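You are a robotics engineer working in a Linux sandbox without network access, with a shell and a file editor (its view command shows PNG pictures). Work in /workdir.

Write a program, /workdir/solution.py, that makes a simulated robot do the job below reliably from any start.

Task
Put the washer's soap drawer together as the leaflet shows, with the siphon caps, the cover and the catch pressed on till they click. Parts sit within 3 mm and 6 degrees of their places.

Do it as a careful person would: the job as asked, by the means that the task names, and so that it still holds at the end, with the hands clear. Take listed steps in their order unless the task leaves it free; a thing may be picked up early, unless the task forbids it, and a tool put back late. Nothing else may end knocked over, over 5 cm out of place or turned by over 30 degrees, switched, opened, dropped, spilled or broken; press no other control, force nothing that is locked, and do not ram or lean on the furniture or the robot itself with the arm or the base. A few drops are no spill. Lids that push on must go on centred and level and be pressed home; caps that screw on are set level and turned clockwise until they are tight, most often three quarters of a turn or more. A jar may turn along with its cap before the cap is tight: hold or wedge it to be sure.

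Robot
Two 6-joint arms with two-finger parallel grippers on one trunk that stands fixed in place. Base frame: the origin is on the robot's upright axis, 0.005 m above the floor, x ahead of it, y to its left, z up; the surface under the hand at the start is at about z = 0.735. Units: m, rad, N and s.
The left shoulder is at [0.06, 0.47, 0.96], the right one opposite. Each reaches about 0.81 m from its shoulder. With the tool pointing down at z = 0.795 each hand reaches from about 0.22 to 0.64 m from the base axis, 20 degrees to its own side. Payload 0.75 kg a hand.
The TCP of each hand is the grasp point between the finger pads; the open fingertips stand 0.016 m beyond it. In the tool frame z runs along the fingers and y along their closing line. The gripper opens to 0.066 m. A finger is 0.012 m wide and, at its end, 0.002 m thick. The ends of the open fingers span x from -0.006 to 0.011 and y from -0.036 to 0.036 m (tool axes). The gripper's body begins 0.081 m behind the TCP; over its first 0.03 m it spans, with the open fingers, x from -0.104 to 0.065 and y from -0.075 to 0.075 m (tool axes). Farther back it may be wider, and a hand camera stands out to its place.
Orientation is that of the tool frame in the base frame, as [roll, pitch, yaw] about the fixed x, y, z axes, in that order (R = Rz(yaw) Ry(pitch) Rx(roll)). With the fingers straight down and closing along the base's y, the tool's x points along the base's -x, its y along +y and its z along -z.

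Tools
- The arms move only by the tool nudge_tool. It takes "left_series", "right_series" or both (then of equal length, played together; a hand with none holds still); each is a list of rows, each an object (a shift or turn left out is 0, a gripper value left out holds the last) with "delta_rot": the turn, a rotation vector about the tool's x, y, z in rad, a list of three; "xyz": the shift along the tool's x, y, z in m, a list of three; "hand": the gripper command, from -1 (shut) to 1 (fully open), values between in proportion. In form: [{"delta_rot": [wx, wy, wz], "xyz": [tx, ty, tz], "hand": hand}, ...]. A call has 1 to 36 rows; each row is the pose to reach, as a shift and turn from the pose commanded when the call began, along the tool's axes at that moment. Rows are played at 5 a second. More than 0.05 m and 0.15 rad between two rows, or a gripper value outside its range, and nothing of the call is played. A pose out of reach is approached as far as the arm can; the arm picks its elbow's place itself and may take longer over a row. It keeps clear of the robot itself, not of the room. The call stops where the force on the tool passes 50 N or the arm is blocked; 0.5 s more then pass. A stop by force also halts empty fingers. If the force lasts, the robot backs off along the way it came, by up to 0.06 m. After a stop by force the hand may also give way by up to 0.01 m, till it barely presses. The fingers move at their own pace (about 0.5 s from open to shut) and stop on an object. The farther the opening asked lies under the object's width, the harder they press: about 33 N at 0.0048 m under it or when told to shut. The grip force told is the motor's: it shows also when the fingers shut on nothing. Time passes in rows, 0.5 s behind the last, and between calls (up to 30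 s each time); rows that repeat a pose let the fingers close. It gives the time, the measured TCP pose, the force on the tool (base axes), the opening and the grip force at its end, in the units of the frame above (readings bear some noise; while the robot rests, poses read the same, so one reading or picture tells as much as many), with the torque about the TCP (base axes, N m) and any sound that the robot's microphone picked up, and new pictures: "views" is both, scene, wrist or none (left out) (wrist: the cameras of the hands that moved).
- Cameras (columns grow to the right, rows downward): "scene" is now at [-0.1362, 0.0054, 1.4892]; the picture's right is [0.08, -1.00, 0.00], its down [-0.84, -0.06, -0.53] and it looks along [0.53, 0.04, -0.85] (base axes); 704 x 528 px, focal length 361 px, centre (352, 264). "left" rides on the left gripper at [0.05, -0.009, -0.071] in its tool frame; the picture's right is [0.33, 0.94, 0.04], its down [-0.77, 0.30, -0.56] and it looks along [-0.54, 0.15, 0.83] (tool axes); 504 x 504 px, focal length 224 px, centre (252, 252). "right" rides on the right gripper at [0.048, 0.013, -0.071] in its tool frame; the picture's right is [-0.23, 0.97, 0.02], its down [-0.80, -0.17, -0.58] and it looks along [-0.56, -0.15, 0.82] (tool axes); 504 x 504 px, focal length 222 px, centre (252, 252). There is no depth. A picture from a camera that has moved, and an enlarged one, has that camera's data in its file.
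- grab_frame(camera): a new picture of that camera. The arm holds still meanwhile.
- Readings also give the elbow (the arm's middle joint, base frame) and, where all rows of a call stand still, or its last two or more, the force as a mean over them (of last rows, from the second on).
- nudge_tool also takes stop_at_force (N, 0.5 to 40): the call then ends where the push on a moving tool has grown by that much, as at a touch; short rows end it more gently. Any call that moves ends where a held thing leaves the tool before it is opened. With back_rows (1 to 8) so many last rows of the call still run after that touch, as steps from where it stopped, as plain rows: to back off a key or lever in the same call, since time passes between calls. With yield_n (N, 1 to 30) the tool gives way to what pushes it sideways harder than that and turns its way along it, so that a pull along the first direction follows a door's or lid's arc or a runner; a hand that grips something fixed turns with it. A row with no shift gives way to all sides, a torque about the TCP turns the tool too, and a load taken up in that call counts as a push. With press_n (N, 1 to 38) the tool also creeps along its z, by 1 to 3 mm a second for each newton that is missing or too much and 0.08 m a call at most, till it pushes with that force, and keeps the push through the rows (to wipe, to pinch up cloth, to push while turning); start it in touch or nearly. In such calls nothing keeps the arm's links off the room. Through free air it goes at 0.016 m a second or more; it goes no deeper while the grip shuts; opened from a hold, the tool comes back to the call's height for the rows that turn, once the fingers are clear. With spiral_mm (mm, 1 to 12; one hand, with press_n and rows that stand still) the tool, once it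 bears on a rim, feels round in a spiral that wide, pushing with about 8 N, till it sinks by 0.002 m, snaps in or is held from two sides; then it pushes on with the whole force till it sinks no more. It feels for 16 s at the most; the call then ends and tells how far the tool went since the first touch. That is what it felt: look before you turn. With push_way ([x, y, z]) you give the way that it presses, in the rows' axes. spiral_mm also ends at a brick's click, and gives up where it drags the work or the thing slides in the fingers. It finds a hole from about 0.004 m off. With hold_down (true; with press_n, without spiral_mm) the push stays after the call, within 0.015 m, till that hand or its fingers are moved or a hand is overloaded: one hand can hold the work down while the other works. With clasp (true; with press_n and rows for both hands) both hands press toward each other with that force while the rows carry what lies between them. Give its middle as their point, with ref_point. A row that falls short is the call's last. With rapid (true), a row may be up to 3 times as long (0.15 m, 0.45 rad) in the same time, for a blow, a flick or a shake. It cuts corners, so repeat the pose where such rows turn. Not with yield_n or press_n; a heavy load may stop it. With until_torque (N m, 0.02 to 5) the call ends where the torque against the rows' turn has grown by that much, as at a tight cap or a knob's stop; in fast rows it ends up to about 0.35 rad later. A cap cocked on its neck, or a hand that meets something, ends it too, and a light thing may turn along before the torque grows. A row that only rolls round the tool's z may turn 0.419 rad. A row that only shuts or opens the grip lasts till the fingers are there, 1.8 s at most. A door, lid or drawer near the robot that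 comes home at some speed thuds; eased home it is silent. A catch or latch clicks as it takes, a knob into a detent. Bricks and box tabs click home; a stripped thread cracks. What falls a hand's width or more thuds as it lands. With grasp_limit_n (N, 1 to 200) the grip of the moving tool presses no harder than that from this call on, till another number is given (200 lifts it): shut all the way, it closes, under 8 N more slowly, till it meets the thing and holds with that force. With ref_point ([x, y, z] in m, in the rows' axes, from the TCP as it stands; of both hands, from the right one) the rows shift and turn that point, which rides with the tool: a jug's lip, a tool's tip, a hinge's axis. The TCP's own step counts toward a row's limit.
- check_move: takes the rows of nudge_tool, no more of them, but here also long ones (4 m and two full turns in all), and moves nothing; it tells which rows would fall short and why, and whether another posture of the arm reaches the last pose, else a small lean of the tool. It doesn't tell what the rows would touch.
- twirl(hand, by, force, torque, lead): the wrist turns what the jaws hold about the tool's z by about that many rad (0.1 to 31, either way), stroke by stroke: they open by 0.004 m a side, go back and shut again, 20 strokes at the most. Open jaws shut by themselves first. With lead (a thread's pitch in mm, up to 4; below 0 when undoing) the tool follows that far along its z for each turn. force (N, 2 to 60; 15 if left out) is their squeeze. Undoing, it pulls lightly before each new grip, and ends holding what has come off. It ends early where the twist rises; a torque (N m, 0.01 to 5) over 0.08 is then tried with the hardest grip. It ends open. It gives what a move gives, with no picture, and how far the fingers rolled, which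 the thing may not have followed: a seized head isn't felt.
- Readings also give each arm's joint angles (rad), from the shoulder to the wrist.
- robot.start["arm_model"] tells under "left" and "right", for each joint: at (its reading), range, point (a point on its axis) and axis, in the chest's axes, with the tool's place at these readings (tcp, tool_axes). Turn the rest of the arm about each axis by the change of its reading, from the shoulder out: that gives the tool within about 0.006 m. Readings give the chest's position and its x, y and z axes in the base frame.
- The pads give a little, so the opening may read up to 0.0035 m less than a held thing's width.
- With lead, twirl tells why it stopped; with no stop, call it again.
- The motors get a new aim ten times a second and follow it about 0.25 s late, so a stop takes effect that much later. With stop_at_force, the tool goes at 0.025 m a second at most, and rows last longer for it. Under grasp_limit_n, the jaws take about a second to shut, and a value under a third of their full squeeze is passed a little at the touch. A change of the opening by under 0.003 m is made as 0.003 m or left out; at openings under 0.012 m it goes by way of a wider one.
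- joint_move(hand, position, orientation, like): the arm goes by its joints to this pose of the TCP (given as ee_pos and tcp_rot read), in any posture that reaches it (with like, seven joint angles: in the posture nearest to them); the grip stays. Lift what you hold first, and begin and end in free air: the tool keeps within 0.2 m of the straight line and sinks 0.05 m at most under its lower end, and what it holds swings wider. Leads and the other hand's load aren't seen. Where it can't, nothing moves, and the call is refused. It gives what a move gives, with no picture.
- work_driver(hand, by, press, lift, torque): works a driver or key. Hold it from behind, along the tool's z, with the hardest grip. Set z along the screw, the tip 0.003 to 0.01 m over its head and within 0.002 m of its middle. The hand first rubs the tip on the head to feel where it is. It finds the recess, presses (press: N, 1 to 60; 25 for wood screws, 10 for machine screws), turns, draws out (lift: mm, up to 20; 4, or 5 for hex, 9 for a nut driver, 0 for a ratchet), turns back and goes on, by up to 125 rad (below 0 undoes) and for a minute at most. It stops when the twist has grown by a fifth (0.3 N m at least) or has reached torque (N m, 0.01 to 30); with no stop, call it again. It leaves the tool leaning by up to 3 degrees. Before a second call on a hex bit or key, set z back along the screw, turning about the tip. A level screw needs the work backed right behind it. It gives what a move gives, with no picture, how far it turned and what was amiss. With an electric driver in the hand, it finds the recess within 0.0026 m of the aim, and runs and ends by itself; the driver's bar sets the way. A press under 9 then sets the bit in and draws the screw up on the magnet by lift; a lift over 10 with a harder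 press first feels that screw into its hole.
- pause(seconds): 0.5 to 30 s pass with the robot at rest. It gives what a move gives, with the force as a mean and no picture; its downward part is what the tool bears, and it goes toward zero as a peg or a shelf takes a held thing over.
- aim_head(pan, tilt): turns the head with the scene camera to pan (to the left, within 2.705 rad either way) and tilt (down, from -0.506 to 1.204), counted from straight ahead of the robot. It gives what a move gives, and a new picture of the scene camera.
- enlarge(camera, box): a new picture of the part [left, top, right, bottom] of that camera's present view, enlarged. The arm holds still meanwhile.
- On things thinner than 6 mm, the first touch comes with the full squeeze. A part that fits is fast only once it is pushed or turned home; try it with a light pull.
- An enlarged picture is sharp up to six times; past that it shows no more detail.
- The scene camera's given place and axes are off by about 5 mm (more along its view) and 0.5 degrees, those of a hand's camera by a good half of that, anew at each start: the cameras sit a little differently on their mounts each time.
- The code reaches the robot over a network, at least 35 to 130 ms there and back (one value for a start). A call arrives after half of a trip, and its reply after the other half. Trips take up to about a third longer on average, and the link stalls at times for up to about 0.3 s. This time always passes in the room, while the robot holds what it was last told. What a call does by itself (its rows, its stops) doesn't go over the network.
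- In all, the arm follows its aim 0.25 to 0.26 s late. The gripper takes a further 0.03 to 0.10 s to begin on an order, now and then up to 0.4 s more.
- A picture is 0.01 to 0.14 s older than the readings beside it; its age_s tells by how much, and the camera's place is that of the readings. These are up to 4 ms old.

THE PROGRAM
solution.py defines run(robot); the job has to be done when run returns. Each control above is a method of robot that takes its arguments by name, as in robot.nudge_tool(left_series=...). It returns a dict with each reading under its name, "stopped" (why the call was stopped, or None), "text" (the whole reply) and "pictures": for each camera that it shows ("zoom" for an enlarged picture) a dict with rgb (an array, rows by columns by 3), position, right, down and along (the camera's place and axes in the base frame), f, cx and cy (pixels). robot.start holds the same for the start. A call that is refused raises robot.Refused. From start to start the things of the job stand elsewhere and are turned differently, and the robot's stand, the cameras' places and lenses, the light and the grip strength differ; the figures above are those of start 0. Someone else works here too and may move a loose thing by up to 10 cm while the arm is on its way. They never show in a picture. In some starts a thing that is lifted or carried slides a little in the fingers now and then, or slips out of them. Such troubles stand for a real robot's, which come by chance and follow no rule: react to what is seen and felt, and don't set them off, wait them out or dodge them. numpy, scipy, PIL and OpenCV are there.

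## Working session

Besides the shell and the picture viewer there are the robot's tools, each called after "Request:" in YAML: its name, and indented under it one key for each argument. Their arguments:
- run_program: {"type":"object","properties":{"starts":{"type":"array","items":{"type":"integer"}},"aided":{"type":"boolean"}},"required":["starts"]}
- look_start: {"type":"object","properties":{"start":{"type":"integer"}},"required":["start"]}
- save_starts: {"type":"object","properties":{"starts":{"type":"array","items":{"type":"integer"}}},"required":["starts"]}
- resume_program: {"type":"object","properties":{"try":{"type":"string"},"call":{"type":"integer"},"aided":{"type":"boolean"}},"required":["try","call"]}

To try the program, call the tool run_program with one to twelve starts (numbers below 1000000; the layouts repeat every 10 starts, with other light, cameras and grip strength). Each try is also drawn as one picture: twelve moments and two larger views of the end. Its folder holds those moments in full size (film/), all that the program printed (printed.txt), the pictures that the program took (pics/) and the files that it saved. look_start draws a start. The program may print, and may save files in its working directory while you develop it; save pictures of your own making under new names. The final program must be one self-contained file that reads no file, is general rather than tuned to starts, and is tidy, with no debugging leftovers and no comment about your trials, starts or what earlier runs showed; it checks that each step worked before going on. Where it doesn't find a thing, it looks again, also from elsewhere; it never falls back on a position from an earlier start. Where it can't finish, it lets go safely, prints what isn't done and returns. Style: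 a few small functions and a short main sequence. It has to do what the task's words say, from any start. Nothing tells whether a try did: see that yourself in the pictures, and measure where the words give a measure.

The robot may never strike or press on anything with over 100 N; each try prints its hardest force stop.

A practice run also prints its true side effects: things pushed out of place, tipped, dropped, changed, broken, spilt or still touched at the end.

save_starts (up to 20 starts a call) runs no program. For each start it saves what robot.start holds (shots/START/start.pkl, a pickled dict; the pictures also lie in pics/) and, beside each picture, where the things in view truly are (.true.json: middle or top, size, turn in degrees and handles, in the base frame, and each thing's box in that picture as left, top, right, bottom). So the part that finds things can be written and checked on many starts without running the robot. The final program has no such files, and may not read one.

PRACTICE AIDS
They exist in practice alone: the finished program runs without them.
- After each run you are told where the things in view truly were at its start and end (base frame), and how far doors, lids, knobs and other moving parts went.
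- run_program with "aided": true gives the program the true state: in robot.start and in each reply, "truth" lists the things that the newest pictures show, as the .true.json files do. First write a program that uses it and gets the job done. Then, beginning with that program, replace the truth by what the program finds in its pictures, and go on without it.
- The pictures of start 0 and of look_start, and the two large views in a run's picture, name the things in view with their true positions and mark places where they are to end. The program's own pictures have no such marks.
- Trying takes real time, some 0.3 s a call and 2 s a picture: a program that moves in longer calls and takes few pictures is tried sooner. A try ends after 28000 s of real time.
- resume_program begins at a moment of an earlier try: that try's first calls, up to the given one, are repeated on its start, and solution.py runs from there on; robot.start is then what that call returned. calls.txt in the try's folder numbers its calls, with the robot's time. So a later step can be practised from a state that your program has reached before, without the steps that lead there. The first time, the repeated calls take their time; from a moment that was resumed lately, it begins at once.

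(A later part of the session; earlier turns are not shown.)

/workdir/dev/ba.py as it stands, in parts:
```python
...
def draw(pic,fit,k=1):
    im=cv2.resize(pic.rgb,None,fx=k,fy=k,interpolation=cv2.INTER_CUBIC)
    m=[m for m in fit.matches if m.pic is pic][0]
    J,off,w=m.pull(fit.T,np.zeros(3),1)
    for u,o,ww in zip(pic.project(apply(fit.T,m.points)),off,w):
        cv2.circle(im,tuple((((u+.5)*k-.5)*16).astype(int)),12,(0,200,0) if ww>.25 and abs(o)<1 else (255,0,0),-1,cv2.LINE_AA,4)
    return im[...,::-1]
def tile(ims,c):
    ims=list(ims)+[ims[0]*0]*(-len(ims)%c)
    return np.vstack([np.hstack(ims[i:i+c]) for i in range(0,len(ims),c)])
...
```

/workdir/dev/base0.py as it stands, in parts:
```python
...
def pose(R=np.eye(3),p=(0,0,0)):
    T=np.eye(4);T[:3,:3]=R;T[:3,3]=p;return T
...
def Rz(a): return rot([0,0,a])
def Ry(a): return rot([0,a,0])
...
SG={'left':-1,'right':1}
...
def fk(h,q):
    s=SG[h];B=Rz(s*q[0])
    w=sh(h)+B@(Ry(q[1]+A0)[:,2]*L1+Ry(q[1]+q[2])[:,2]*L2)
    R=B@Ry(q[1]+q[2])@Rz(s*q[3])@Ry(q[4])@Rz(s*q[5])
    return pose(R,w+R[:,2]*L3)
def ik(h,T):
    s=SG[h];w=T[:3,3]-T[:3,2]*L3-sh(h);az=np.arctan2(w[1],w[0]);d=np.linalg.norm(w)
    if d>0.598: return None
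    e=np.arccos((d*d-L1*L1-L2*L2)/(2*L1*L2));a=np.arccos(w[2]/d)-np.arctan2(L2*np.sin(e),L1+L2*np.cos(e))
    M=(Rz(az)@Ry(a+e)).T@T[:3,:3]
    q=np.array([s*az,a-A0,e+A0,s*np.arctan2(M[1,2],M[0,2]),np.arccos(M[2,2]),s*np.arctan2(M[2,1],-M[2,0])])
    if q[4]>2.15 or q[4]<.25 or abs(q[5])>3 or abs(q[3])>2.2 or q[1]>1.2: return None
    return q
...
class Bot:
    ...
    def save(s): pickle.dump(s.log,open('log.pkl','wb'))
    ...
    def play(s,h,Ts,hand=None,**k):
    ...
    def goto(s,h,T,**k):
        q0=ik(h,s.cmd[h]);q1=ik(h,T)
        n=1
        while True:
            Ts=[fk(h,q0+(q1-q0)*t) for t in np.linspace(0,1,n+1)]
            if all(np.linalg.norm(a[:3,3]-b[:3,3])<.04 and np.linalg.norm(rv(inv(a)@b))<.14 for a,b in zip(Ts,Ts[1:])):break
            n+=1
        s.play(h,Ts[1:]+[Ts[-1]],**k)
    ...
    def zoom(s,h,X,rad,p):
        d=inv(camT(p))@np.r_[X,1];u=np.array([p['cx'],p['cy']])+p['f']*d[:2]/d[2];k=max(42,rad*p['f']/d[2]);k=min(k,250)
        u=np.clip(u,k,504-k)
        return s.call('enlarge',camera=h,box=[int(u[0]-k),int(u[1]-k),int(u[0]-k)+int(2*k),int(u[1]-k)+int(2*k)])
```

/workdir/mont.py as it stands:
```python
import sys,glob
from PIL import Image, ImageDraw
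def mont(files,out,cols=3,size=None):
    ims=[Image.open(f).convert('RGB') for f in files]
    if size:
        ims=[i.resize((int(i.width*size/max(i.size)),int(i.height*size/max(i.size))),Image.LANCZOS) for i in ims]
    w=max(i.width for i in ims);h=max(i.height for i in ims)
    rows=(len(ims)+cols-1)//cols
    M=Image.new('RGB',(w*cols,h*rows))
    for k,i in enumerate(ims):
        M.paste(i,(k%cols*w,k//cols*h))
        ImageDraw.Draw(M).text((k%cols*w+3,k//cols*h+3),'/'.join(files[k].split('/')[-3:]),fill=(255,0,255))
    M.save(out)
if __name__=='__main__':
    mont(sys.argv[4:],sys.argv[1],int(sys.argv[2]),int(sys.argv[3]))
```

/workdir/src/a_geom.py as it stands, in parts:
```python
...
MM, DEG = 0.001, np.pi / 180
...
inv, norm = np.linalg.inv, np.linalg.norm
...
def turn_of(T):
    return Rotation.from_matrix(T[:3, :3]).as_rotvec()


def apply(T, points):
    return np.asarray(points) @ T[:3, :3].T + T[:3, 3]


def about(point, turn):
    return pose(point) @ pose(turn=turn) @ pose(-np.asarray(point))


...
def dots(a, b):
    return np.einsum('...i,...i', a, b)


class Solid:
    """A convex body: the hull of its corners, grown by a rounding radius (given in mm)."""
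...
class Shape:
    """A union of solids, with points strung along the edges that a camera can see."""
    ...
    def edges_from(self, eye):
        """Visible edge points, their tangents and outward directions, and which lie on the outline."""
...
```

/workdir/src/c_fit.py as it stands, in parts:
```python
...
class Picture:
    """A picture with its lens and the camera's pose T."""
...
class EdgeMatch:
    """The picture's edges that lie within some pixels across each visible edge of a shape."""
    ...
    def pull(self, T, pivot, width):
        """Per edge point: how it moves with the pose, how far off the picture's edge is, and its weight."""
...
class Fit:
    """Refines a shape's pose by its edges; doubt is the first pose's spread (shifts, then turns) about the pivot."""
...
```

Request:
run_program:
  starts: [0,1,2,3,4,5,6,7,8,9]

```text
start 0: the program crashed; ended at 5 s after 2 calls; force stops 0; side effects: none; picture: runs/010_start0/film.png
truly, at the start (base frame, m): soap drawer shell middle [0.507, 0.119, 0.765], turned 96.0 degrees; liquid gate middle [0.471, -0.077, 0.779], turned 112.0 degrees; powder comb middle [0.505, -0.063, 0.779], turned 121.0 degrees; drawer front middle [0.575, 0.392, 0.774], turned -178.0 degrees; siphon cap middle [0.614, -0.292, 0.746], turned -49.0 degrees; siphon cap middle [0.71, -0.248, 0.746], turned -24.0 degrees; softener cover middle [0.507, 0.27, 0.748], turned -92.0 degrees; drawer catch middle [0.611, -0.035, 0.741], turned 48.0 degrees; slotted board middle [0.511, -0.102, 0.748], turned -68.0 degrees
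truly, at the end (base frame, m): soap drawer shell middle [0.507, 0.119, 0.765], turned 96.0 degrees; liquid gate middle [0.471, -0.077, 0.779], turned 112.0 degrees; powder comb middle [0.505, -0.063, 0.779], turned 121.0 degrees; drawer front middle [0.575, 0.392, 0.774], turned -178.0 degrees; siphon cap middle [0.614, -0.292, 0.746], turned -49.0 degrees; siphon cap middle [0.71, -0.248, 0.746], turned -24.0 degrees; softener cover middle [0.507, 0.27, 0.748], turned -92.0 degrees; drawer catch middle [0.611, -0.035, 0.741], turned 48.0 degrees; slotted board middle [0.511, -0.102, 0.748], turned -68.0 degrees
[0.3269 0.0368 1.5496 0.0405 1.8138 0.157 ]
None
Traceback (most recent call last):
  File "solution.py", line 87, in run
    b.goto(h,T,views='wrist')
    ~~~~~~^^^^^^^^^^^^^^^^^^^
  File "solution.py", line 56, in goto
    Ts=[fk(h,q0+(q1-q0)*t) for t in np.linspace(0,1,n+1)]
                 ~~^~~
TypeError: unsupported operand type(s) for -: 'NoneType' and 'float'

start 1: the program crashed; ended at 5 s after 2 calls; force stops 0; side effects: none; picture: runs/010_start1/film.png
truly, at the start (base frame, m): soap drawer shell middle [0.475, -0.082, 0.766], turned 92.0 degrees; liquid gate middle [0.443, -0.232, 0.782], turned 91.0 degrees; powder comb middle [0.47, -0.258, 0.782], turned 85.0 degrees; drawer front middle [0.577, 0.315, 0.777], turned 89.0 degrees; siphon cap middle [0.497, -0.474, 0.745], turned -66.0 degrees; siphon cap middle [0.665, -0.33, 0.745], turned 46.0 degrees; softener cover middle [0.474, 0.117, 0.747], turned -111.0 degrees; drawer catch middle [0.578, -0.259, 0.741], turned -49.0 degrees; slotted board middle [0.46, -0.296, 0.747], turned -90.0 degrees
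truly, at the end (base frame, m): soap drawer shell middle [0.475, -0.082, 0.766], turned 92.0 degrees; liquid gate middle [0.443, -0.232, 0.782], turned 91.0 degrees; powder comb middle [0.47, -0.258, 0.782], turned 85.0 degrees; drawer front middle [0.577, 0.315, 0.777], turned 89.0 degrees; siphon cap middle [0.497, -0.474, 0.745], turned -66.0 degrees; siphon cap middle [0.665, -0.33, 0.745], turned 46.0 degrees; softener cover middle [0.474, 0.117, 0.747], turned -111.0 degrees; drawer catch middle [0.578, -0.259, 0.741], turned -49.0 degrees; slotted board middle [0.46, -0.296, 0.747], turned -90.0 degrees
[0.3269 0.0368 1.5496 0.0405 1.8138 0.157 ]
None
Traceback (most recent call last):
  File "solution.py", line 87, in run
    b.goto(h,T,views='wrist')
    ~~~~~~^^^^^^^^^^^^^^^^^^^
  File "solution.py", line 56, in goto
    Ts=[fk(h,q0+(q1-q0)*t) for t in np.linspace(0,1,n+1)]
                 ~~^~~
TypeError: unsupported operand type(s) for -: 'NoneType' and 'float'

start 2: the program crashed; ended at 5 s after 2 calls; force stops 0; side effects: none; picture: runs/010_start2/film.png
truly, at the start (base frame, m): soap drawer shell middle [0.482, -0.026, 0.774], turned 94.0 degrees; liquid gate middle [0.409, -0.236, 0.79], turned 85.0 degrees; powder comb middle [0.469, -0.249, 0.79], turned 89.0 degrees; drawer front middle [0.67, 0.178, 0.785], turned -97.0 degrees; siphon cap middle [0.617, -0.357, 0.752], turned -99.0 degrees; siphon cap middle [0.511, -0.321, 0.761], turned 88.0 degrees; softener cover middle [0.406, 0.126, 0.755], turned 95.0 degrees; drawer catch middle [0.644, -0.123, 0.748], turned -175.0 degrees; slotted board middle [0.455, -0.291, 0.755], turned -93.0 degrees
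truly, at the end (base frame, m): soap drawer shell middle [0.482, -0.026, 0.774], turned 94.0 degrees; liquid gate middle [0.409, -0.236, 0.79], turned 85.0 degrees; powder comb middle [0.469, -0.249, 0.79], turned 89.0 degrees; drawer front middle [0.67, 0.178, 0.785], turned -97.0 degrees; siphon cap middle [0.617, -0.357, 0.752], turned -99.0 degrees; siphon cap middle [0.511, -0.321, 0.761], turned 88.0 degrees; softener cover middle [0.406, 0.126, 0.755], turned 95.0 degrees; drawer catch middle [0.644, -0.123, 0.748], turned -175.0 degrees; slotted board middle [0.455, -0.291, 0.755], turned -93.0 degrees
[0.3269 0.0368 1.5496 0.0405 1.8138 0.157 ]
None
Traceback (most recent call last):
  File "solution.py", line 87, in run
    b.goto(h,T,views='wrist')
    ~~~~~~^^^^^^^^^^^^^^^^^^^
  File "solution.py", line 56, in goto
    Ts=[fk(h,q0+(q1-q0)*t) for t in np.linspace(0,1,n+1)]
                 ~~^~~
TypeError: unsupported operand type(s) for -: 'NoneType' and 'float'

start 3: the program crashed; ended at 6 s after 2 calls; force stops 0; side effects: none; picture: runs/010_start3/film.png
truly, at the start (base frame, m): soap drawer shell middle [0.419, 0.102, 0.766], turned -81.0 degrees; liquid gate middle [0.459, -0.048, 0.782], turned 109.0 degrees; powder comb middle [0.418, -0.072, 0.782], turned 96.0 degrees; drawer front middle [0.597, 0.518, 0.776], turned 18.0 degrees; siphon cap middle [0.721, -0.205, 0.744], turned -46.0 degrees; siphon cap middle [0.405, -0.292, 0.744], turned 17.0 degrees; softener cover middle [0.661, 0.262, 0.747], turned 73.0 degrees; drawer catch middle [0.533, -0.277, 0.74], turned 113.0 degrees; slotted board middle [0.454, -0.111, 0.747], turned -84.0 degrees
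truly, at the end (base frame, m): soap drawer shell middle [0.419, 0.102, 0.766], turned -81.0 degrees; liquid gate middle [0.459, -0.048, 0.782], turned 109.0 degrees; powder comb middle [0.418, -0.072, 0.782], turned 96.0 degrees; drawer front middle [0.597, 0.518, 0.776], turned 18.0 degrees; siphon cap middle [0.721, -0.205, 0.744], turned -46.0 degrees; siphon cap middle [0.405, -0.292, 0.744], turned 17.0 degrees; softener cover middle [0.661, 0.262, 0.747], turned 73.0 degrees; drawer catch middle [0.533, -0.277, 0.74], turned 113.0 degrees; slotted board middle [0.454, -0.111, 0.747], turned -84.0 degrees
[0.3269 0.0368 1.5496 0.0405 1.8138 0.157 ]
None
Traceback (most recent call last):
  File "solution.py", line 87, in run
    b.goto(h,T,views='wrist')
    ~~~~~~^^^^^^^^^^^^^^^^^^^
  File "solution.py", line 56, in goto
    Ts=[fk(h,q0+(q1-q0)*t) for t in np.linspace(0,1,n+1)]
                 ~~^~~
TypeError: unsupported operand type(s) for -: 'NoneType' and 'float'

start 4: the program crashed; ended at 6 s after 2 calls; force stops 0; side effects: none; picture: runs/010_start4/film.png
truly, at the start (base frame, m): soap drawer shell middle [0.421, 0.024, 0.778], turned 88.0 degrees; liquid gate middle [0.431, -0.17, 0.793], turned 108.0 degrees; powder comb middle [0.471, -0.147, 0.793], turned 115.0 degrees; drawer front middle [0.602, 0.305, 0.788], turned 108.0 degrees; siphon cap middle [0.405, -0.263, 0.762], turned -112.0 degrees; siphon cap middle [0.427, -0.064, 0.757], turned -104.0 degrees; softener cover middle [0.457, 0.323, 0.76], turned -30.0 degrees; drawer catch middle [0.607, -0.111, 0.753], turned 102.0 degrees; slotted board middle [0.46, -0.197, 0.76], turned -65.0 degrees
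truly, at the end (base frame, m): soap drawer shell middle [0.421, 0.024, 0.778], turned 88.0 degrees; liquid gate middle [0.431, -0.17, 0.793], turned 108.0 degrees; powder comb middle [0.471, -0.147, 0.793], turned 115.0 degrees; drawer front middle [0.602, 0.305, 0.788], turned 108.0 degrees; siphon cap middle [0.405, -0.263, 0.762], turned -112.0 degrees; siphon cap middle [0.427, -0.064, 0.757], turned -104.0 degrees; softener cover middle [0.457, 0.323, 0.76], turned -30.0 degrees; drawer catch middle [0.607, -0.111, 0.753], turned 102.0 degrees; slotted board middle [0.46, -0.197, 0.76], turned -65.0 degrees
[0.3269 0.0368 1.5496 0.0405 1.8138 0.157 ]
None
Traceback (most recent call last):
  File "solution.py", line 87, in run
    b.goto(h,T,views='wrist')
    ~~~~~~^^^^^^^^^^^^^^^^^^^
  File "solution.py", line 56, in goto
    Ts=[fk(h,q0+(q1-q0)*t) for t in np.linspace(0,1,n+1)]
                 ~~^~~
TypeError: unsupported operand type(s) for -: 'NoneType' and 'float'

start 5: the program crashed; ended at 5 s after 2 calls; force stops 0; side effects: none; picture: runs/010_start5/film.png
truly, at the start (base frame, m): soap drawer shell middle [0.5, -0.073, 0.772], turned 68.0 degrees; liquid gate middle [0.338, -0.315, 0.786], turned -85.0 degrees; powder comb middle [0.413, -0.303, 0.786], turned 96.0 degrees; drawer front middle [0.528, 0.296, 0.782], turned 83.0 degrees; siphon cap middle [0.595, -0.256, 0.754], turned 12.0 degrees; siphon cap middle [0.588, -0.413, 0.754], turned -20.0 degrees; softener cover middle [0.565, 0.095, 0.756], turned -108.0 degrees; drawer catch middle [0.633, -0.168, 0.75], turned 170.0 degrees; slotted board middle [0.389, -0.343, 0.756], turned -84.0 degrees
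truly, at the end (base frame, m): soap drawer shell middle [0.5, -0.073, 0.772], turned 68.0 degrees; liquid gate middle [0.338, -0.315, 0.786], turned -85.0 degrees; powder comb middle [0.413, -0.303, 0.786], turned 96.0 degrees; drawer front middle [0.528, 0.296, 0.782], turned 83.0 degrees; siphon cap middle [0.595, -0.256, 0.754], turned 12.0 degrees; siphon cap middle [0.588, -0.413, 0.754], turned -20.0 degrees; softener cover middle [0.565, 0.095, 0.756], turned -108.0 degrees; drawer catch middle [0.633, -0.168, 0.75], turned 170.0 degrees; slotted board middle [0.389, -0.343, 0.756], turned -84.0 degrees
[0.3269 0.0368 1.5496 0.0405 1.8138 0.157 ]
None
Traceback (most recent call last):
  File "solution.py", line 87, in run
    b.goto(h,T,views='wrist')
    ~~~~~~^^^^^^^^^^^^^^^^^^^
  File "solution.py", line 56, in goto
    Ts=[fk(h,q0+(q1-q0)*t) for t in np.linspace(0,1,n+1)]
                 ~~^~~
TypeError: unsupported operand type(s) for -: 'NoneType' and 'float'

start 6: the program crashed; ended at 6 s after 2 calls; force stops 0; side effects: none; picture: runs/010_start6/film.png
truly, at the start (base frame, m): soap drawer shell middle [0.486, -0.011, 0.762], turned -1.0 degrees; liquid gate middle [0.456, -0.308, 0.777], turned 98.0 degrees; powder comb middle [0.494, -0.284, 0.777], turned 87.0 degrees; drawer front middle [0.665, 0.26, 0.772], turned 77.0 degrees; siphon cap middle [0.385, -0.334, 0.743], turned -124.0 degrees; siphon cap middle [0.589, -0.284, 0.743], turned -141.0 degrees; softener cover middle [0.489, 0.296, 0.745], turned 138.0 degrees; drawer catch middle [0.502, -0.446, 0.738], turned -171.0 degrees; slotted board middle [0.5, -0.325, 0.745], turned -83.0 degrees
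truly, at the end (base frame, m): soap drawer shell middle [0.486, -0.011, 0.762], turned -1.0 degrees; liquid gate middle [0.456, -0.308, 0.777], turned 98.0 degrees; powder comb middle [0.494, -0.284, 0.777], turned 87.0 degrees; drawer front middle [0.665, 0.26, 0.772], turned 77.0 degrees; siphon cap middle [0.385, -0.334, 0.743], turned -124.0 degrees; siphon cap middle [0.589, -0.284, 0.743], turned -141.0 degrees; softener cover middle [0.489, 0.296, 0.745], turned 138.0 degrees; drawer catch middle [0.502, -0.446, 0.738], turned -171.0 degrees; slotted board middle [0.5, -0.325, 0.745], turned -83.0 degrees
[0.3269 0.0368 1.5496 0.0405 1.8138 0.157 ]
None
Traceback (most recent call last):
  File "solution.py", line 87, in run
    b.goto(h,T,views='wrist')
    ~~~~~~^^^^^^^^^^^^^^^^^^^
  File "solution.py", line 56, in goto
    Ts=[fk(h,q0+(q1-q0)*t) for t in np.linspace(0,1,n+1)]
                 ~~^~~
TypeError: unsupported operand type(s) for -: 'NoneType' and 'float'

start 7: the program crashed; ended at 5 s after 2 calls; force stops 0; side effects: none; picture: runs/010_start7/film.png
truly, at the start (base frame, m): soap drawer shell middle [0.549, -0.011, 0.781], turned 69.0 degrees; liquid gate middle [0.544, -0.208, 0.796], turned 44.0 degrees; powder comb middle [0.58, -0.234, 0.796], turned 33.0 degrees; drawer front middle [0.464, 0.357, 0.791], turned 150.0 degrees; siphon cap middle [0.573, -0.32, 0.766], turned -34.0 degrees; siphon cap middle [0.654, -0.185, 0.76], turned 49.0 degrees; softener cover middle [0.401, 0.153, 0.762], turned 93.0 degrees; drawer catch middle [0.599, 0.19, 0.755], turned 114.0 degrees; slotted board middle [0.536, -0.259, 0.762], turned -136.0 degrees
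truly, at the end (base frame, m): soap drawer shell middle [0.549, -0.011, 0.781], turned 69.0 degrees; liquid gate middle [0.544, -0.208, 0.796], turned 44.0 degrees; powder comb middle [0.58, -0.234, 0.796], turned 33.0 degrees; drawer front middle [0.464, 0.357, 0.791], turned 150.0 degrees; siphon cap middle [0.573, -0.32, 0.766], turned -34.0 degrees; siphon cap middle [0.654, -0.185, 0.76], turned 49.0 degrees; softener cover middle [0.401, 0.153, 0.762], turned 93.0 degrees; drawer catch middle [0.599, 0.19, 0.755], turned 114.0 degrees; slotted board middle [0.536, -0.259, 0.762], turned -136.0 degrees
[0.3269 0.0368 1.5496 0.0405 1.8138 0.157 ]
None
Traceback (most recent call last):
  File "solution.py", line 87, in run
    b.goto(h,T,views='wrist')
    ~~~~~~^^^^^^^^^^^^^^^^^^^
  File "solution.py", line 56, in goto
    Ts=[fk(h,q0+(q1-q0)*t) for t in np.linspace(0,1,n+1)]
                 ~~^~~
TypeError: unsupported operand type(s) for -: 'NoneType' and 'float'

start 8: the program crashed; ended at 5 s after 2 calls; force stops 0; side effects: none; picture: runs/010_start8/film.png
truly, at the start (base frame, m): soap drawer shell middle [0.548, 0.033, 0.771], turned 95.0 degrees; liquid gate middle [0.485, -0.208, 0.786], turned 101.0 degrees; powder comb middle [0.523, -0.202, 0.786], turned 99.0 degrees; drawer front middle [0.432, 0.297, 0.781], turned 15.0 degrees; siphon cap middle [0.582, -0.093, 0.749], turned 45.0 degrees; siphon cap middle [0.415, -0.276, 0.749], turned -175.0 degrees; softener cover middle [0.522, 0.171, 0.751], turned -84.0 degrees; drawer catch middle [0.398, -0.222, 0.745], turned 129.0 degrees; slotted board middle [0.524, -0.243, 0.751], turned -79.0 degrees
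truly, at the end (base frame, m): soap drawer shell middle [0.548, 0.033, 0.771], turned 95.0 degrees; liquid gate middle [0.485, -0.208, 0.786], turned 101.0 degrees; powder comb middle [0.523, -0.202, 0.786], turned 99.0 degrees; drawer front middle [0.432, 0.297, 0.781], turned 15.0 degrees; siphon cap middle [0.582, -0.093, 0.749], turned 45.0 degrees; siphon cap middle [0.415, -0.276, 0.749], turned -175.0 degrees; softener cover middle [0.522, 0.171, 0.751], turned -84.0 degrees; drawer catch middle [0.398, -0.222, 0.745], turned 129.0 degrees; slotted board middle [0.524, -0.243, 0.751], turned -79.0 degrees
[0.3269 0.0368 1.5496 0.0405 1.8138 0.157 ]
None
Traceback (most recent call last):
  File "solution.py", line 87, in run
    b.goto(h,T,views='wrist')
    ~~~~~~^^^^^^^^^^^^^^^^^^^
  File "solution.py", line 56, in goto
    Ts=[fk(h,q0+(q1-q0)*t) for t in np.linspace(0,1,n+1)]
                 ~~^~~
TypeError: unsupported operand type(s) for -: 'NoneType' and 'float'

start 9: the program crashed; ended at 6 s after 2 calls; force stops 0; side effects: none; picture: runs/010_start9/film.png
truly, at the start (base frame, m): soap drawer shell middle [0.438, -0.07, 0.774], turned 91.0 degrees; liquid gate middle [0.544, -0.312, 0.789], turned 80.0 degrees; powder comb middle [0.605, -0.323, 0.789], turned 80.0 degrees; drawer front middle [0.624, 0.291, 0.784], turned 7.0 degrees; siphon cap middle [0.637, -0.164, 0.753], turned 22.0 degrees; siphon cap middle [0.423, -0.464, 0.753], turned -48.0 degrees; softener cover middle [0.444, 0.092, 0.755], turned -92.0 degrees; slotted board middle [0.567, -0.358, 0.755], turned -100.0 degrees
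truly, at the end (base frame, m): soap drawer shell middle [0.438, -0.07, 0.774], turned 91.0 degrees; liquid gate middle [0.544, -0.312, 0.789], turned 80.0 degrees; powder comb middle [0.605, -0.323, 0.789], turned 80.0 degrees; drawer front middle [0.624, 0.291, 0.784], turned 7.0 degrees; siphon cap middle [0.637, -0.164, 0.753], turned 22.0 degrees; siphon cap middle [0.423, -0.464, 0.753], turned -48.0 degrees; softener cover middle [0.444, 0.092, 0.755], turned -92.0 degrees; slotted board middle [0.567, -0.358, 0.755], turned -100.0 degrees
[0.3269 0.0368 1.5496 0.0405 1.8138 0.157 ]
None
Traceback (most recent call last):
  File "solution.py", line 87, in run
    b.goto(h,T,views='wrist')
    ~~~~~~^^^^^^^^^^^^^^^^^^^
  File "solution.py", line 56, in goto
    Ts=[fk(h,q0+(q1-q0)*t) for t in np.linspace(0,1,n+1)]
                 ~~^~~
TypeError: unsupported operand type(s) for -: 'NoneType' and 'float'
```

```bash
cd /workdir && ls runs/007_start0/pics/*.png | tr '\n' ' ' | sed 's#runs/007_start0/pics/##g'; python mont.py /tmp/m.png 3 504 runs/007_start0/pics/*zoom.png runs/007_start0/pics/000_left.png runs/007_start0/pics/000_right.png
```

```text
000_left.png 000_right.png 000_scene.png 005_zoom.png 006_zoom.png 007_zoom.png 010_zoom.png 011_zoom.png 012_zoom.png 016_zoom.png 017_zoom.png 018_zoom.png 022_zoom.png 023_zoom.png 024_zoom.png 027_zoom.png 028_zoom.png 029_zoom.png 033_zoom.png 034_zoom.png 035_zoom.png 
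```

View /tmp/m.png

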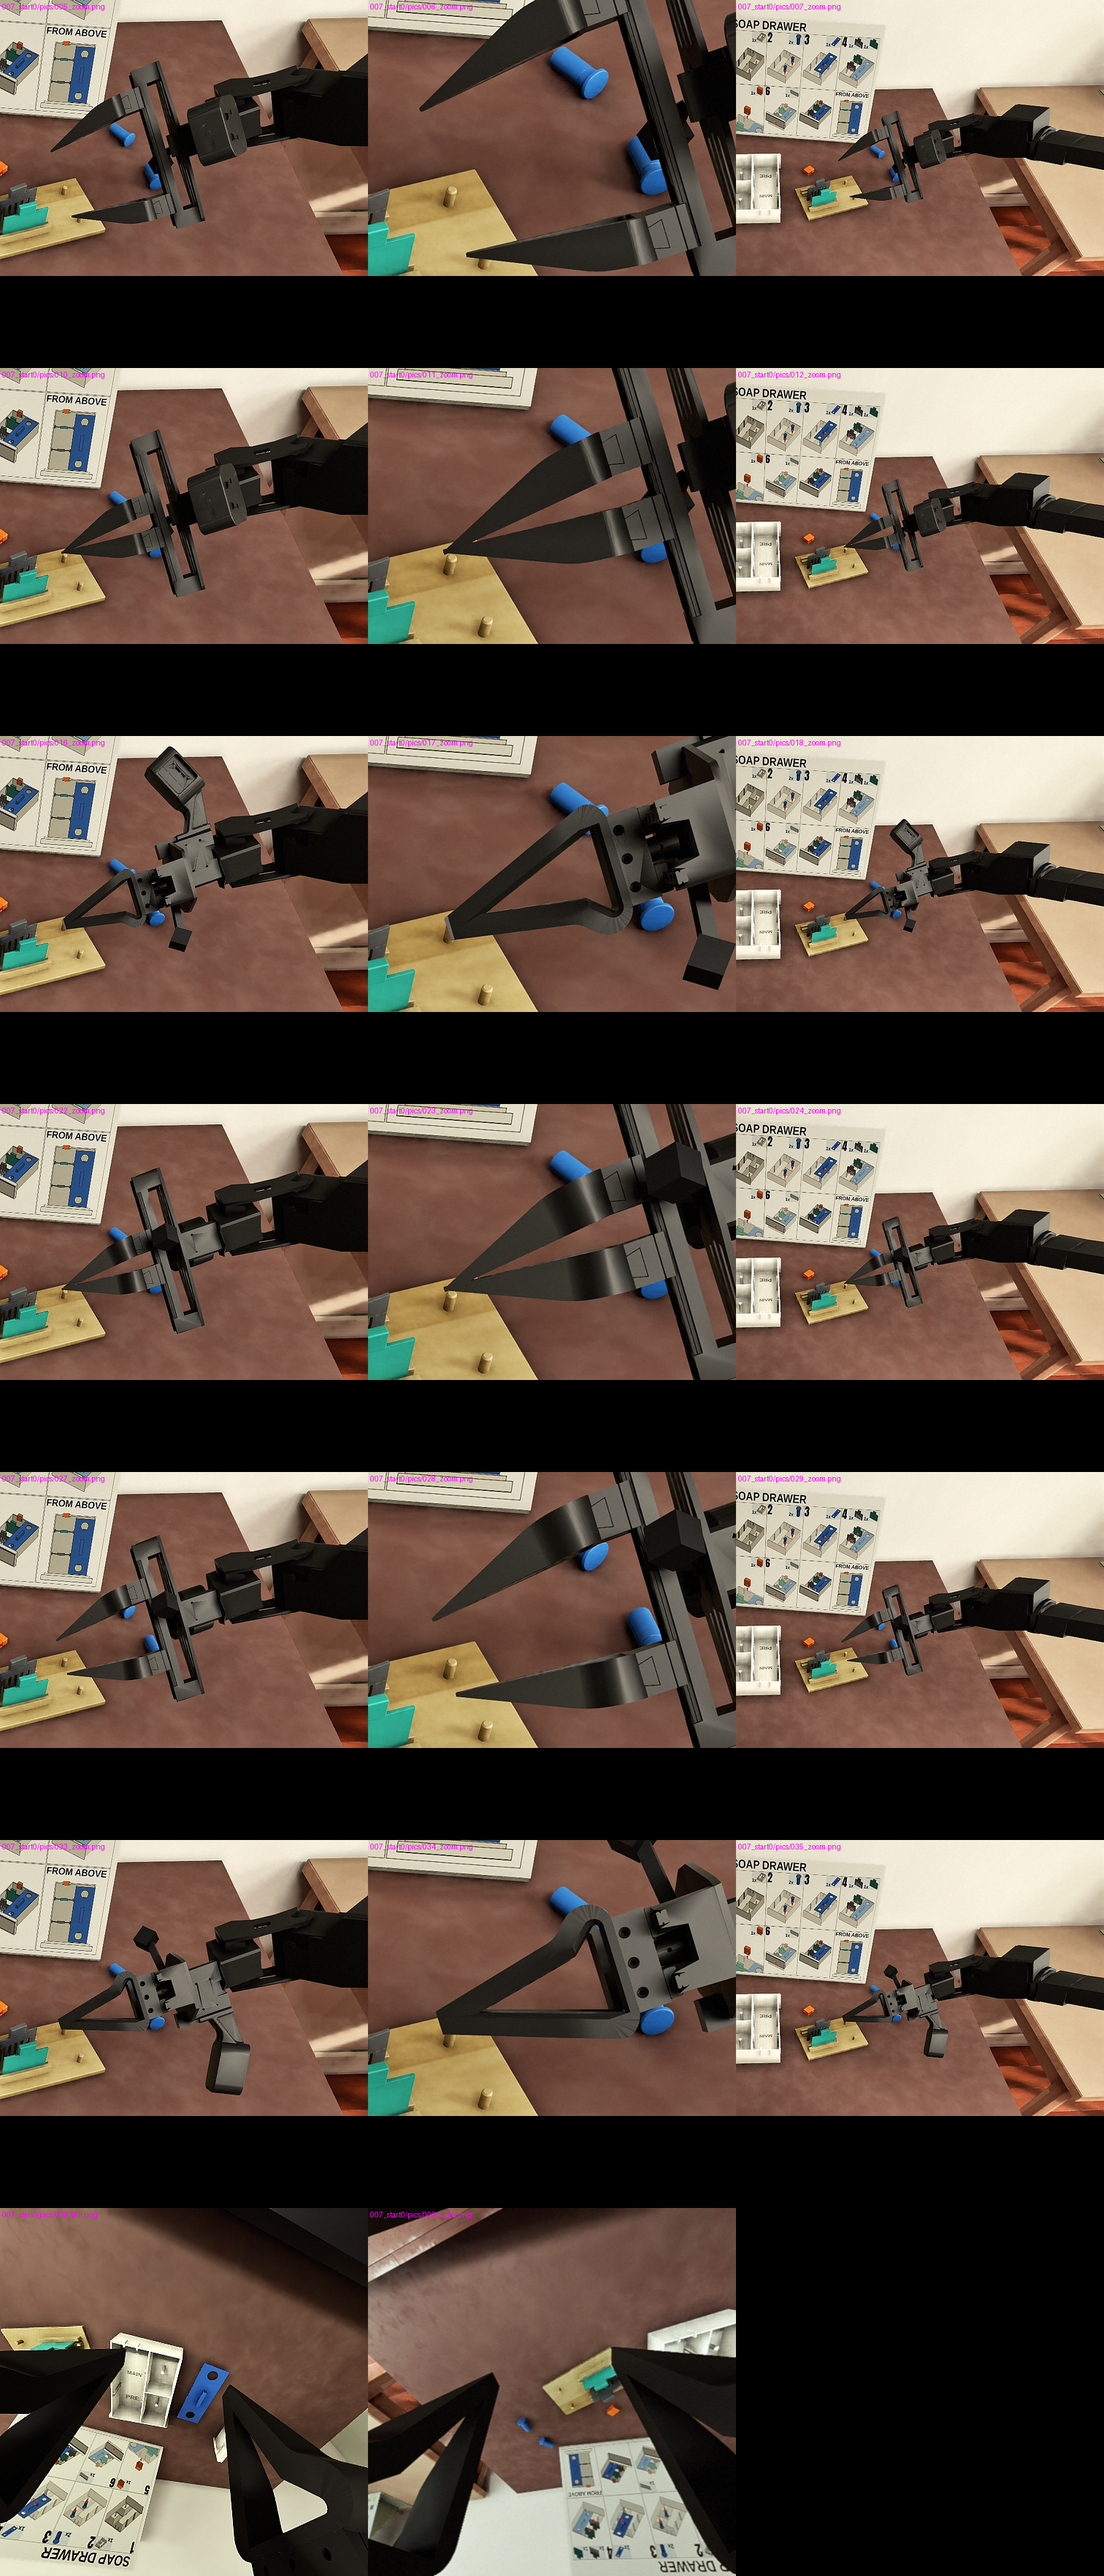

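```bash
cd /workdir && cat dev/base0.py - > solution.py <<'E'

def run(robot):
    b=Bot(robot)
    park=np.array([-.1,-.2,1.8,0,1.5,0])
    b.goto('left',fk('left',park),views='none')
    for h in ('right','left'):
        s=SG[h]
        for (x,y,z,az) in ((.50,-.45*s,1.0,80*s),(.47,-.17*s,1.0,80*s),(.52,-.25*s,1.0,-70*s)):
            T=pose(Rz(np.radians(az))@Ry(np.pi),[x,y,z])
            b.goto(h,T,views='wrist')
        for hand in (1,0,-.6,-1):
            b.play(h,[b.cmd[h]]*4,hand=hand,views='wrist')
            if hand>-1: b.zoom(h,(b.T(h)@[0,0,.008,1])[:3],{1:.045,0:.03,-.6:.02}[hand],b.r['pictures'][h])
        b.play(h,[b.cmd[h]]*2,hand=1,views='none')
        b.goto(h,fk(h,park),views='none')
    b.save()
E
python -c "
exec(open('solution.py').read())
for h,s in SG.items():
  for (x,y,z,az) in ((.50,-.45*s,1.0,80*s),(.47,-.17*s,1.0,80*s),(.52,-.25*s,1.0,-70*s)): print(ik(h,pose(Rz(np.radians(az))@Ry(np.pi),[x,y,z])))"
```

```text
[ 0.0454  0.2872  1.3877  0.      1.4668 -1.3508]
[ 0.6317  0.5539  0.9638  0.      1.6238 -0.7646]
[ 0.4461  0.5628  0.9488 -0.      1.63    1.6678]
[ 0.0454  0.2872  1.3877  0.      1.4668 -1.3508]
[ 0.6317  0.5539  0.9638  0.      1.6238 -0.7646]
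[ 0.4461  0.5628  0.9488 -0.      1.63    1.6678]
```

Request:
run_program:
  starts: [4]

```text
start 4: the program ran to its end; ended at 45 s after 25 calls; force stops 0; side effects: none; picture: runs/011_start4/film.png
truly, at the start (base frame, m): soap drawer shell middle [0.421, 0.024, 0.778], turned 88.0 degrees; liquid gate middle [0.431, -0.17, 0.793], turned 108.0 degrees; powder comb middle [0.471, -0.147, 0.793], turned 115.0 degrees; drawer front middle [0.602, 0.305, 0.788], turned 108.0 degrees; siphon cap middle [0.405, -0.263, 0.762], turned -112.0 degrees; siphon cap middle [0.427, -0.064, 0.757], turned -104.0 degrees; softener cover middle [0.457, 0.323, 0.76], turned -30.0 degrees; drawer catch middle [0.607, -0.111, 0.753], turned 102.0 degrees; slotted board middle [0.46, -0.197, 0.76], turned -65.0 degrees
truly, at the end (base frame, m): soap drawer shell middle [0.421, 0.024, 0.778], turned 88.0 degrees; liquid gate middle [0.431, -0.17, 0.793], turned 108.0 degrees; powder comb middle [0.471, -0.147, 0.793], turned 115.0 degrees; drawer front middle [0.602, 0.305, 0.788], turned 108.0 degrees; siphon cap middle [0.405, -0.263, 0.762], turned -112.0 degrees; siphon cap middle [0.427, -0.064, 0.757], turned -104.0 degrees; softener cover middle [0.457, 0.323, 0.76], turned -30.0 degrees; drawer catch middle [0.607, -0.111, 0.753], turned 102.0 degrees; slotted board middle [0.46, -0.197, 0.76], turned -65.0 degrees
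```

```bash
cd /workdir && cat > dev/fitfinger.py <<'E'
exec(open('dev/ba.py').read())
def finger(p,s=1):
    return Shape([Solid([(x,s*y,16) for x in(p['x0'],6) for y in(0,p['t'])]+[(x,s*y,-34) for x in(p['xm'],p['xp']) for y in(p['yi'],p['yo'])])],(-.6,-.6,-.5),1)
def tool(r,h): return pose(r[h+'_ee_pos'],Rotation.from_euler('xyz',r[h+'_tcp_rot']).as_matrix())
def tp(raw,T):
    p=Picture(raw);p.T=inv(T)@p.T;return p
def both(p,w):
    S=Shape([Solid([(x,s*(y+w/2),16) for x in(p['x0'],6) for y in(p['y0'],p['t'])]+[(x,s*(y+w/2),-34) for x in(p['xm'],p['xp']) for y in(p['yi'],p['yo'])]) for s in(1,-1)],(-.6,-.6,-.5),1)
    k=S.points[:,2]>-.025
    for a in('points','tangents','n1','n2','radii'):setattr(S,a,getattr(S,a)[k])
    return S
p=dict(x0=-6,t=2,y0=0,xm=-21.5,xp=17.8,yi=5,yo=20.5)
D=[]
for i in range(20):
    r=pickle.load(open(f'shots/{i}/start.pkl','rb'))
    for h in('left','right'): D.append([tp(r['pictures'][h],tool(r,h))])
S=both(p,66.1)
fs=[Fit(S,np.eye(4),d,[.004]*3+[.004]*3,32,d[0].T[:3,3]) for d in D]
print(np.array([f.score for f in fs]));t=np.array([f.T[:3,3] for f in fs])*1e3;print(np.median(t,0),t.std(0))
L=pickle.load(open('runs/011_start4/log.pkl','rb'))
ims=[]
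for i,r in enumerate(L):
    if r['call']=='enlarge':
        h=r['args']['camera'];T=tool(L[i-1],h);w=L[i-1][h+'_gripper_width']*1e3;d=[tp(L[i-1]['pictures'][h],T),tp(r['pictures']['zoom'],T)]
        f=Fit(both(p,w),np.eye(4),d,[.004]*3+[.004]*3,32,d[0].T[:3,3]);print(h,w,f.score,f.T[:3,3]*1e3,turn_of(f.T)/DEG);ims.append(draw(d[1],f))
cv2.imwrite('/tmp/a.png',tile(ims,3))
E
python dev/fitfinger.py
```

```text
[0.58 0.56 0.56 0.52 0.52 0.6  0.54 0.62 0.49 0.53 0.52 0.57 0.53 0.55 0.57 0.64 0.58 0.57 0.52 0.57 0.53 0.55 0.55 0.57 0.53 0.52 0.52 0.59 0.51 0.53 0.52 0.61 0.56 0.52 0.54 0.56 0.64 0.62 0.61
 0.57]
[ 1.74 -0.38 -2.83] [2.85 1.76 3.32]
right 66.0 0.5652631878987004 [ 0.51 -1.08 -4.67] [ 0.22  0.82 -0.25]
right 33.0 0.6135946328765005 [ 1.02 -1.28 -5.06] [ 0.    0.37 -0.62]
right 12.9 0.5828246696109519 [-0.3  -1.12 -1.72] [ 0.46 -0.19 -0.06]
left 66.0 0.5008906320550353 [ 2.46 -2.64 -0.83] [-0.49  0.6   0.31]
left 33.0 0.4945880536235327 [ 2.73 -2.64 -1.32] [-0.12  0.33  0.63]
left 12.9 0.5385415378028079 [ 1.5  -2.7   2.03] [-0.04  0.08  0.47]
```

View /tmp/a.png

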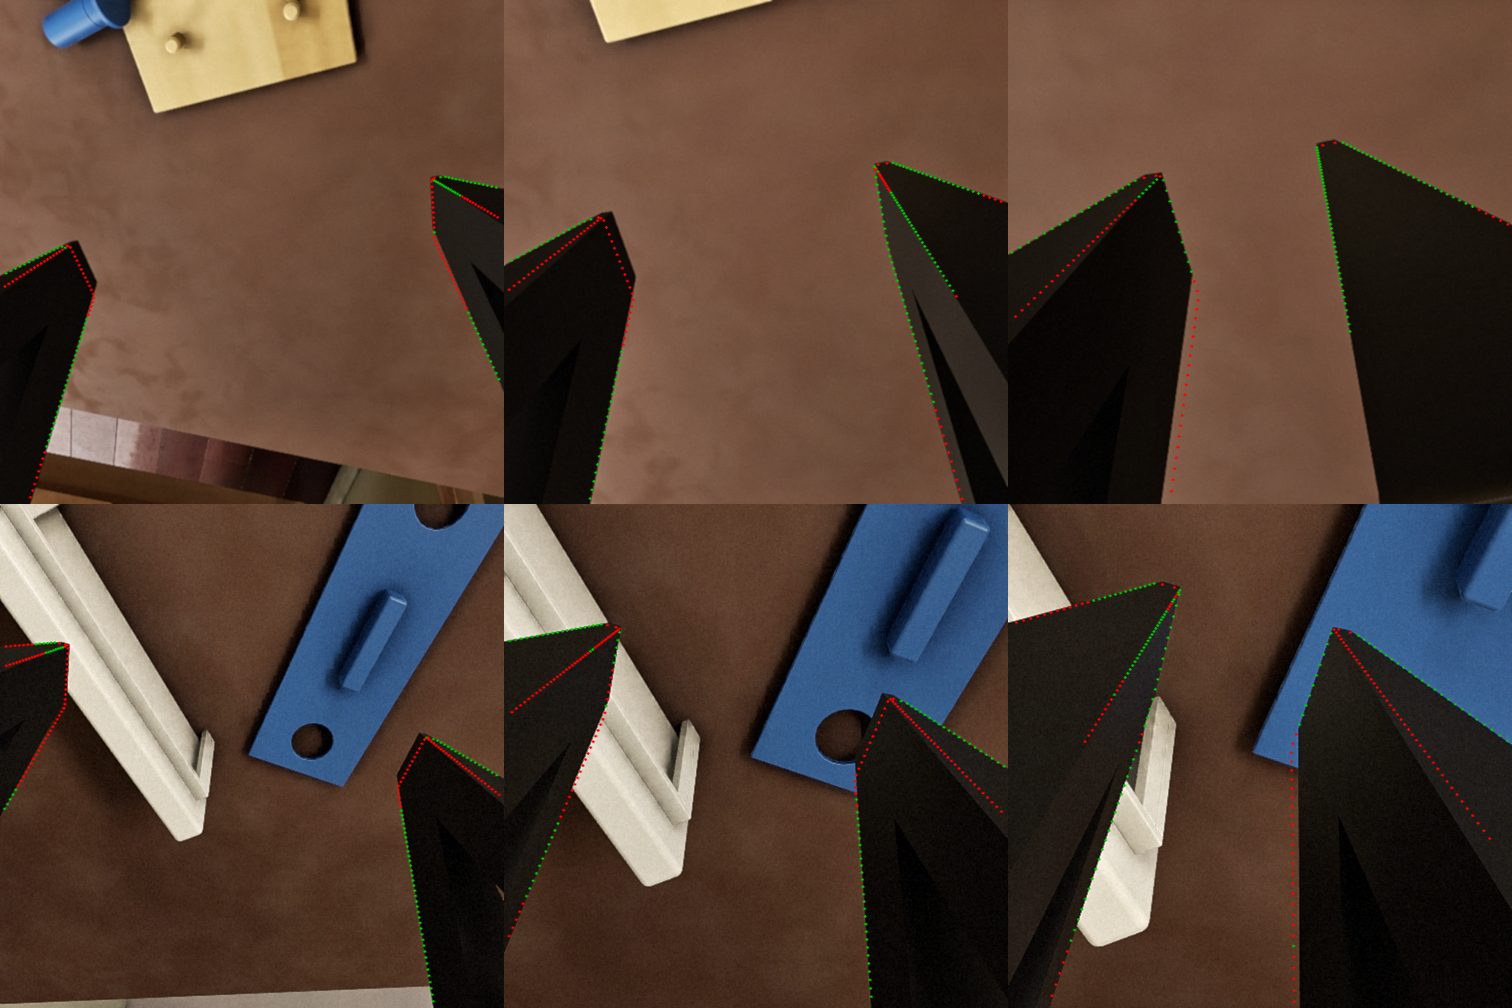

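```bash
cd /workdir && cat >> dev/fitfinger.py <<'E'
G=[[(66.1,d[0])] for d in D]
for h in('right','left'):
    g=[]
    for i,r in enumerate(L):
        if r['call']=='enlarge' and r['args']['camera']==h:
            T=tool(L[i-1],h);w=L[i-1][h+'_gripper_width']*1e3;g+=[(w,tp(L[i-1]['pictures'][h],T)),(w,tp(r['pictures']['zoom'],T))]
    G.append(g)
Ts=[f.T for f in fs]+[fs[9].T,fs[8].T];keys=list(p);n=len(keys)
for it,wd0 in enumerate([4,3,3,2,1.5,1,1,1]):
    ws={w for g in G for w,_ in g};SS={w:[both(p,w)]+[both({**p,k:p[k]+.02},w) for k in keys] for w in ws}
    rows=[];ys=[]
    for i,g in enumerate(G):
        eye0=g[0][1].T[:3,3]
        for w,pc in g:
            wd=wd0*max(1,pc.f/600);m=EdgeMatch(pc,SS[w][0],Ts[i],int(3*wd),());J,off,wt=m.pull(Ts[i],eye0,wd)
            A=np.zeros((len(off),n+6*len(G)));A[:,n+6*i:n+6*i+6]=J;eye=apply(inv(Ts[i]),eye0)
            for j,S2 in enumerate(SS[w][1:]):
                q,tg=S2.edges_from(eye)[:2];d,ix=cKDTree(q).query(m.points);dp=q[ix]-m.points;dp-=tg[ix]*dots(dp,tg[ix])[:,None];dp[norm(dp,axis=1)>.05*MM]=0
                A[:,j]=dots(J[:,:3],dp@Ts[i][:3,:3].T)/.02
            k=np.sqrt(wt)*(.3 if len(g)==1 else 1);rows.append(A*k[:,None]);ys.append(off*k)
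        A=np.zeros((6,n+6*len(G)));W=1/np.array([.003]*3+[.004]*3);A[:,n+6*i:n+6*i+6]=np.diag(W);rows.append(A);ys.append(-W*np.r_[apply(Ts[i],eye0)-eye0,turn_of(Ts[i])])
    A=np.vstack(rows);x=np.linalg.lstsq(A,np.concatenate(ys),rcond=None)[0]
    p={k:p[k]+x[j] for j,k in enumerate(keys)};Ts=[pose(x[n+6*i:n+6*i+3])@about(G[i][0][1].T[:3,3],x[n+6*i+3:n+6*i+6])@T for i,T in enumerate(Ts)]
print({k:round(float(v),2) for k,v in p.items()})
E=np.array([np.r_[(apply(T,g[0][1].T[:3,3])-g[0][1].T[:3,3])*1e3,turn_of(T)/DEG] for T,g in zip(Ts,G)]);print(E.mean(0),E.std(0));print(E[[9,8,-2,-1]])
ims=[]
for g in G[-2:]:
    for k in(0,2,4):
        d=[g[k][1],g[k+1][1]];f=Fit(both(p,g[k][0]),np.eye(4),d,[.004]*3+[.004]*3,32,d[0].T[:3,3]);print(f.score,f.T[:3,3]*1e3,turn_of(f.T)/DEG);ims.append(draw(d[1],f))
cv2.imwrite('/tmp/a.png',tile(ims,3))
E
python dev/fitfinger.py | tail -12
```

```text
{'x0': -3.96, 't': 1.59, 'y0': -0.06, 'xm': -22.46, 'xp': 15.56, 'yi': 5.18, 'yo': 24.24}
[ 1.72 -0.23 -1.34  0.   -0.02  0.  ] [2.8  1.75 3.1  0.06 0.05 0.08]
[[-0.06 -1.09 -2.34 -0.03 -0.03  0.08]
 [ 2.27 -2.76  1.12 -0.04 -0.03  0.13]
 [-0.   -1.09 -2.17  0.01  0.03  0.04]
 [ 2.28 -2.75  1.67 -0.09 -0.22  0.14]]
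0.812348520195209 [-0.   -0.94 -2.14] [-0.08 -0.07  0.01]
0.8100102573960578 [-0.14 -1.25 -1.72] [ 0.08 -0.09  0.29]
0.8855231715130983 [ 0.25 -1.08 -2.61] [-0.02  0.04  0.21]
0.8334245061489421 [ 2.09 -2.76  1.36] [ 0.04 -0.22  0.27]
0.6707775163590528 [ 1.82 -2.7   1.76] [ 0.09 -0.1   0.25]
0.7583185076155524 [ 1.82 -2.74  1.8 ] [-0.1  -0.23 -0.01]
```

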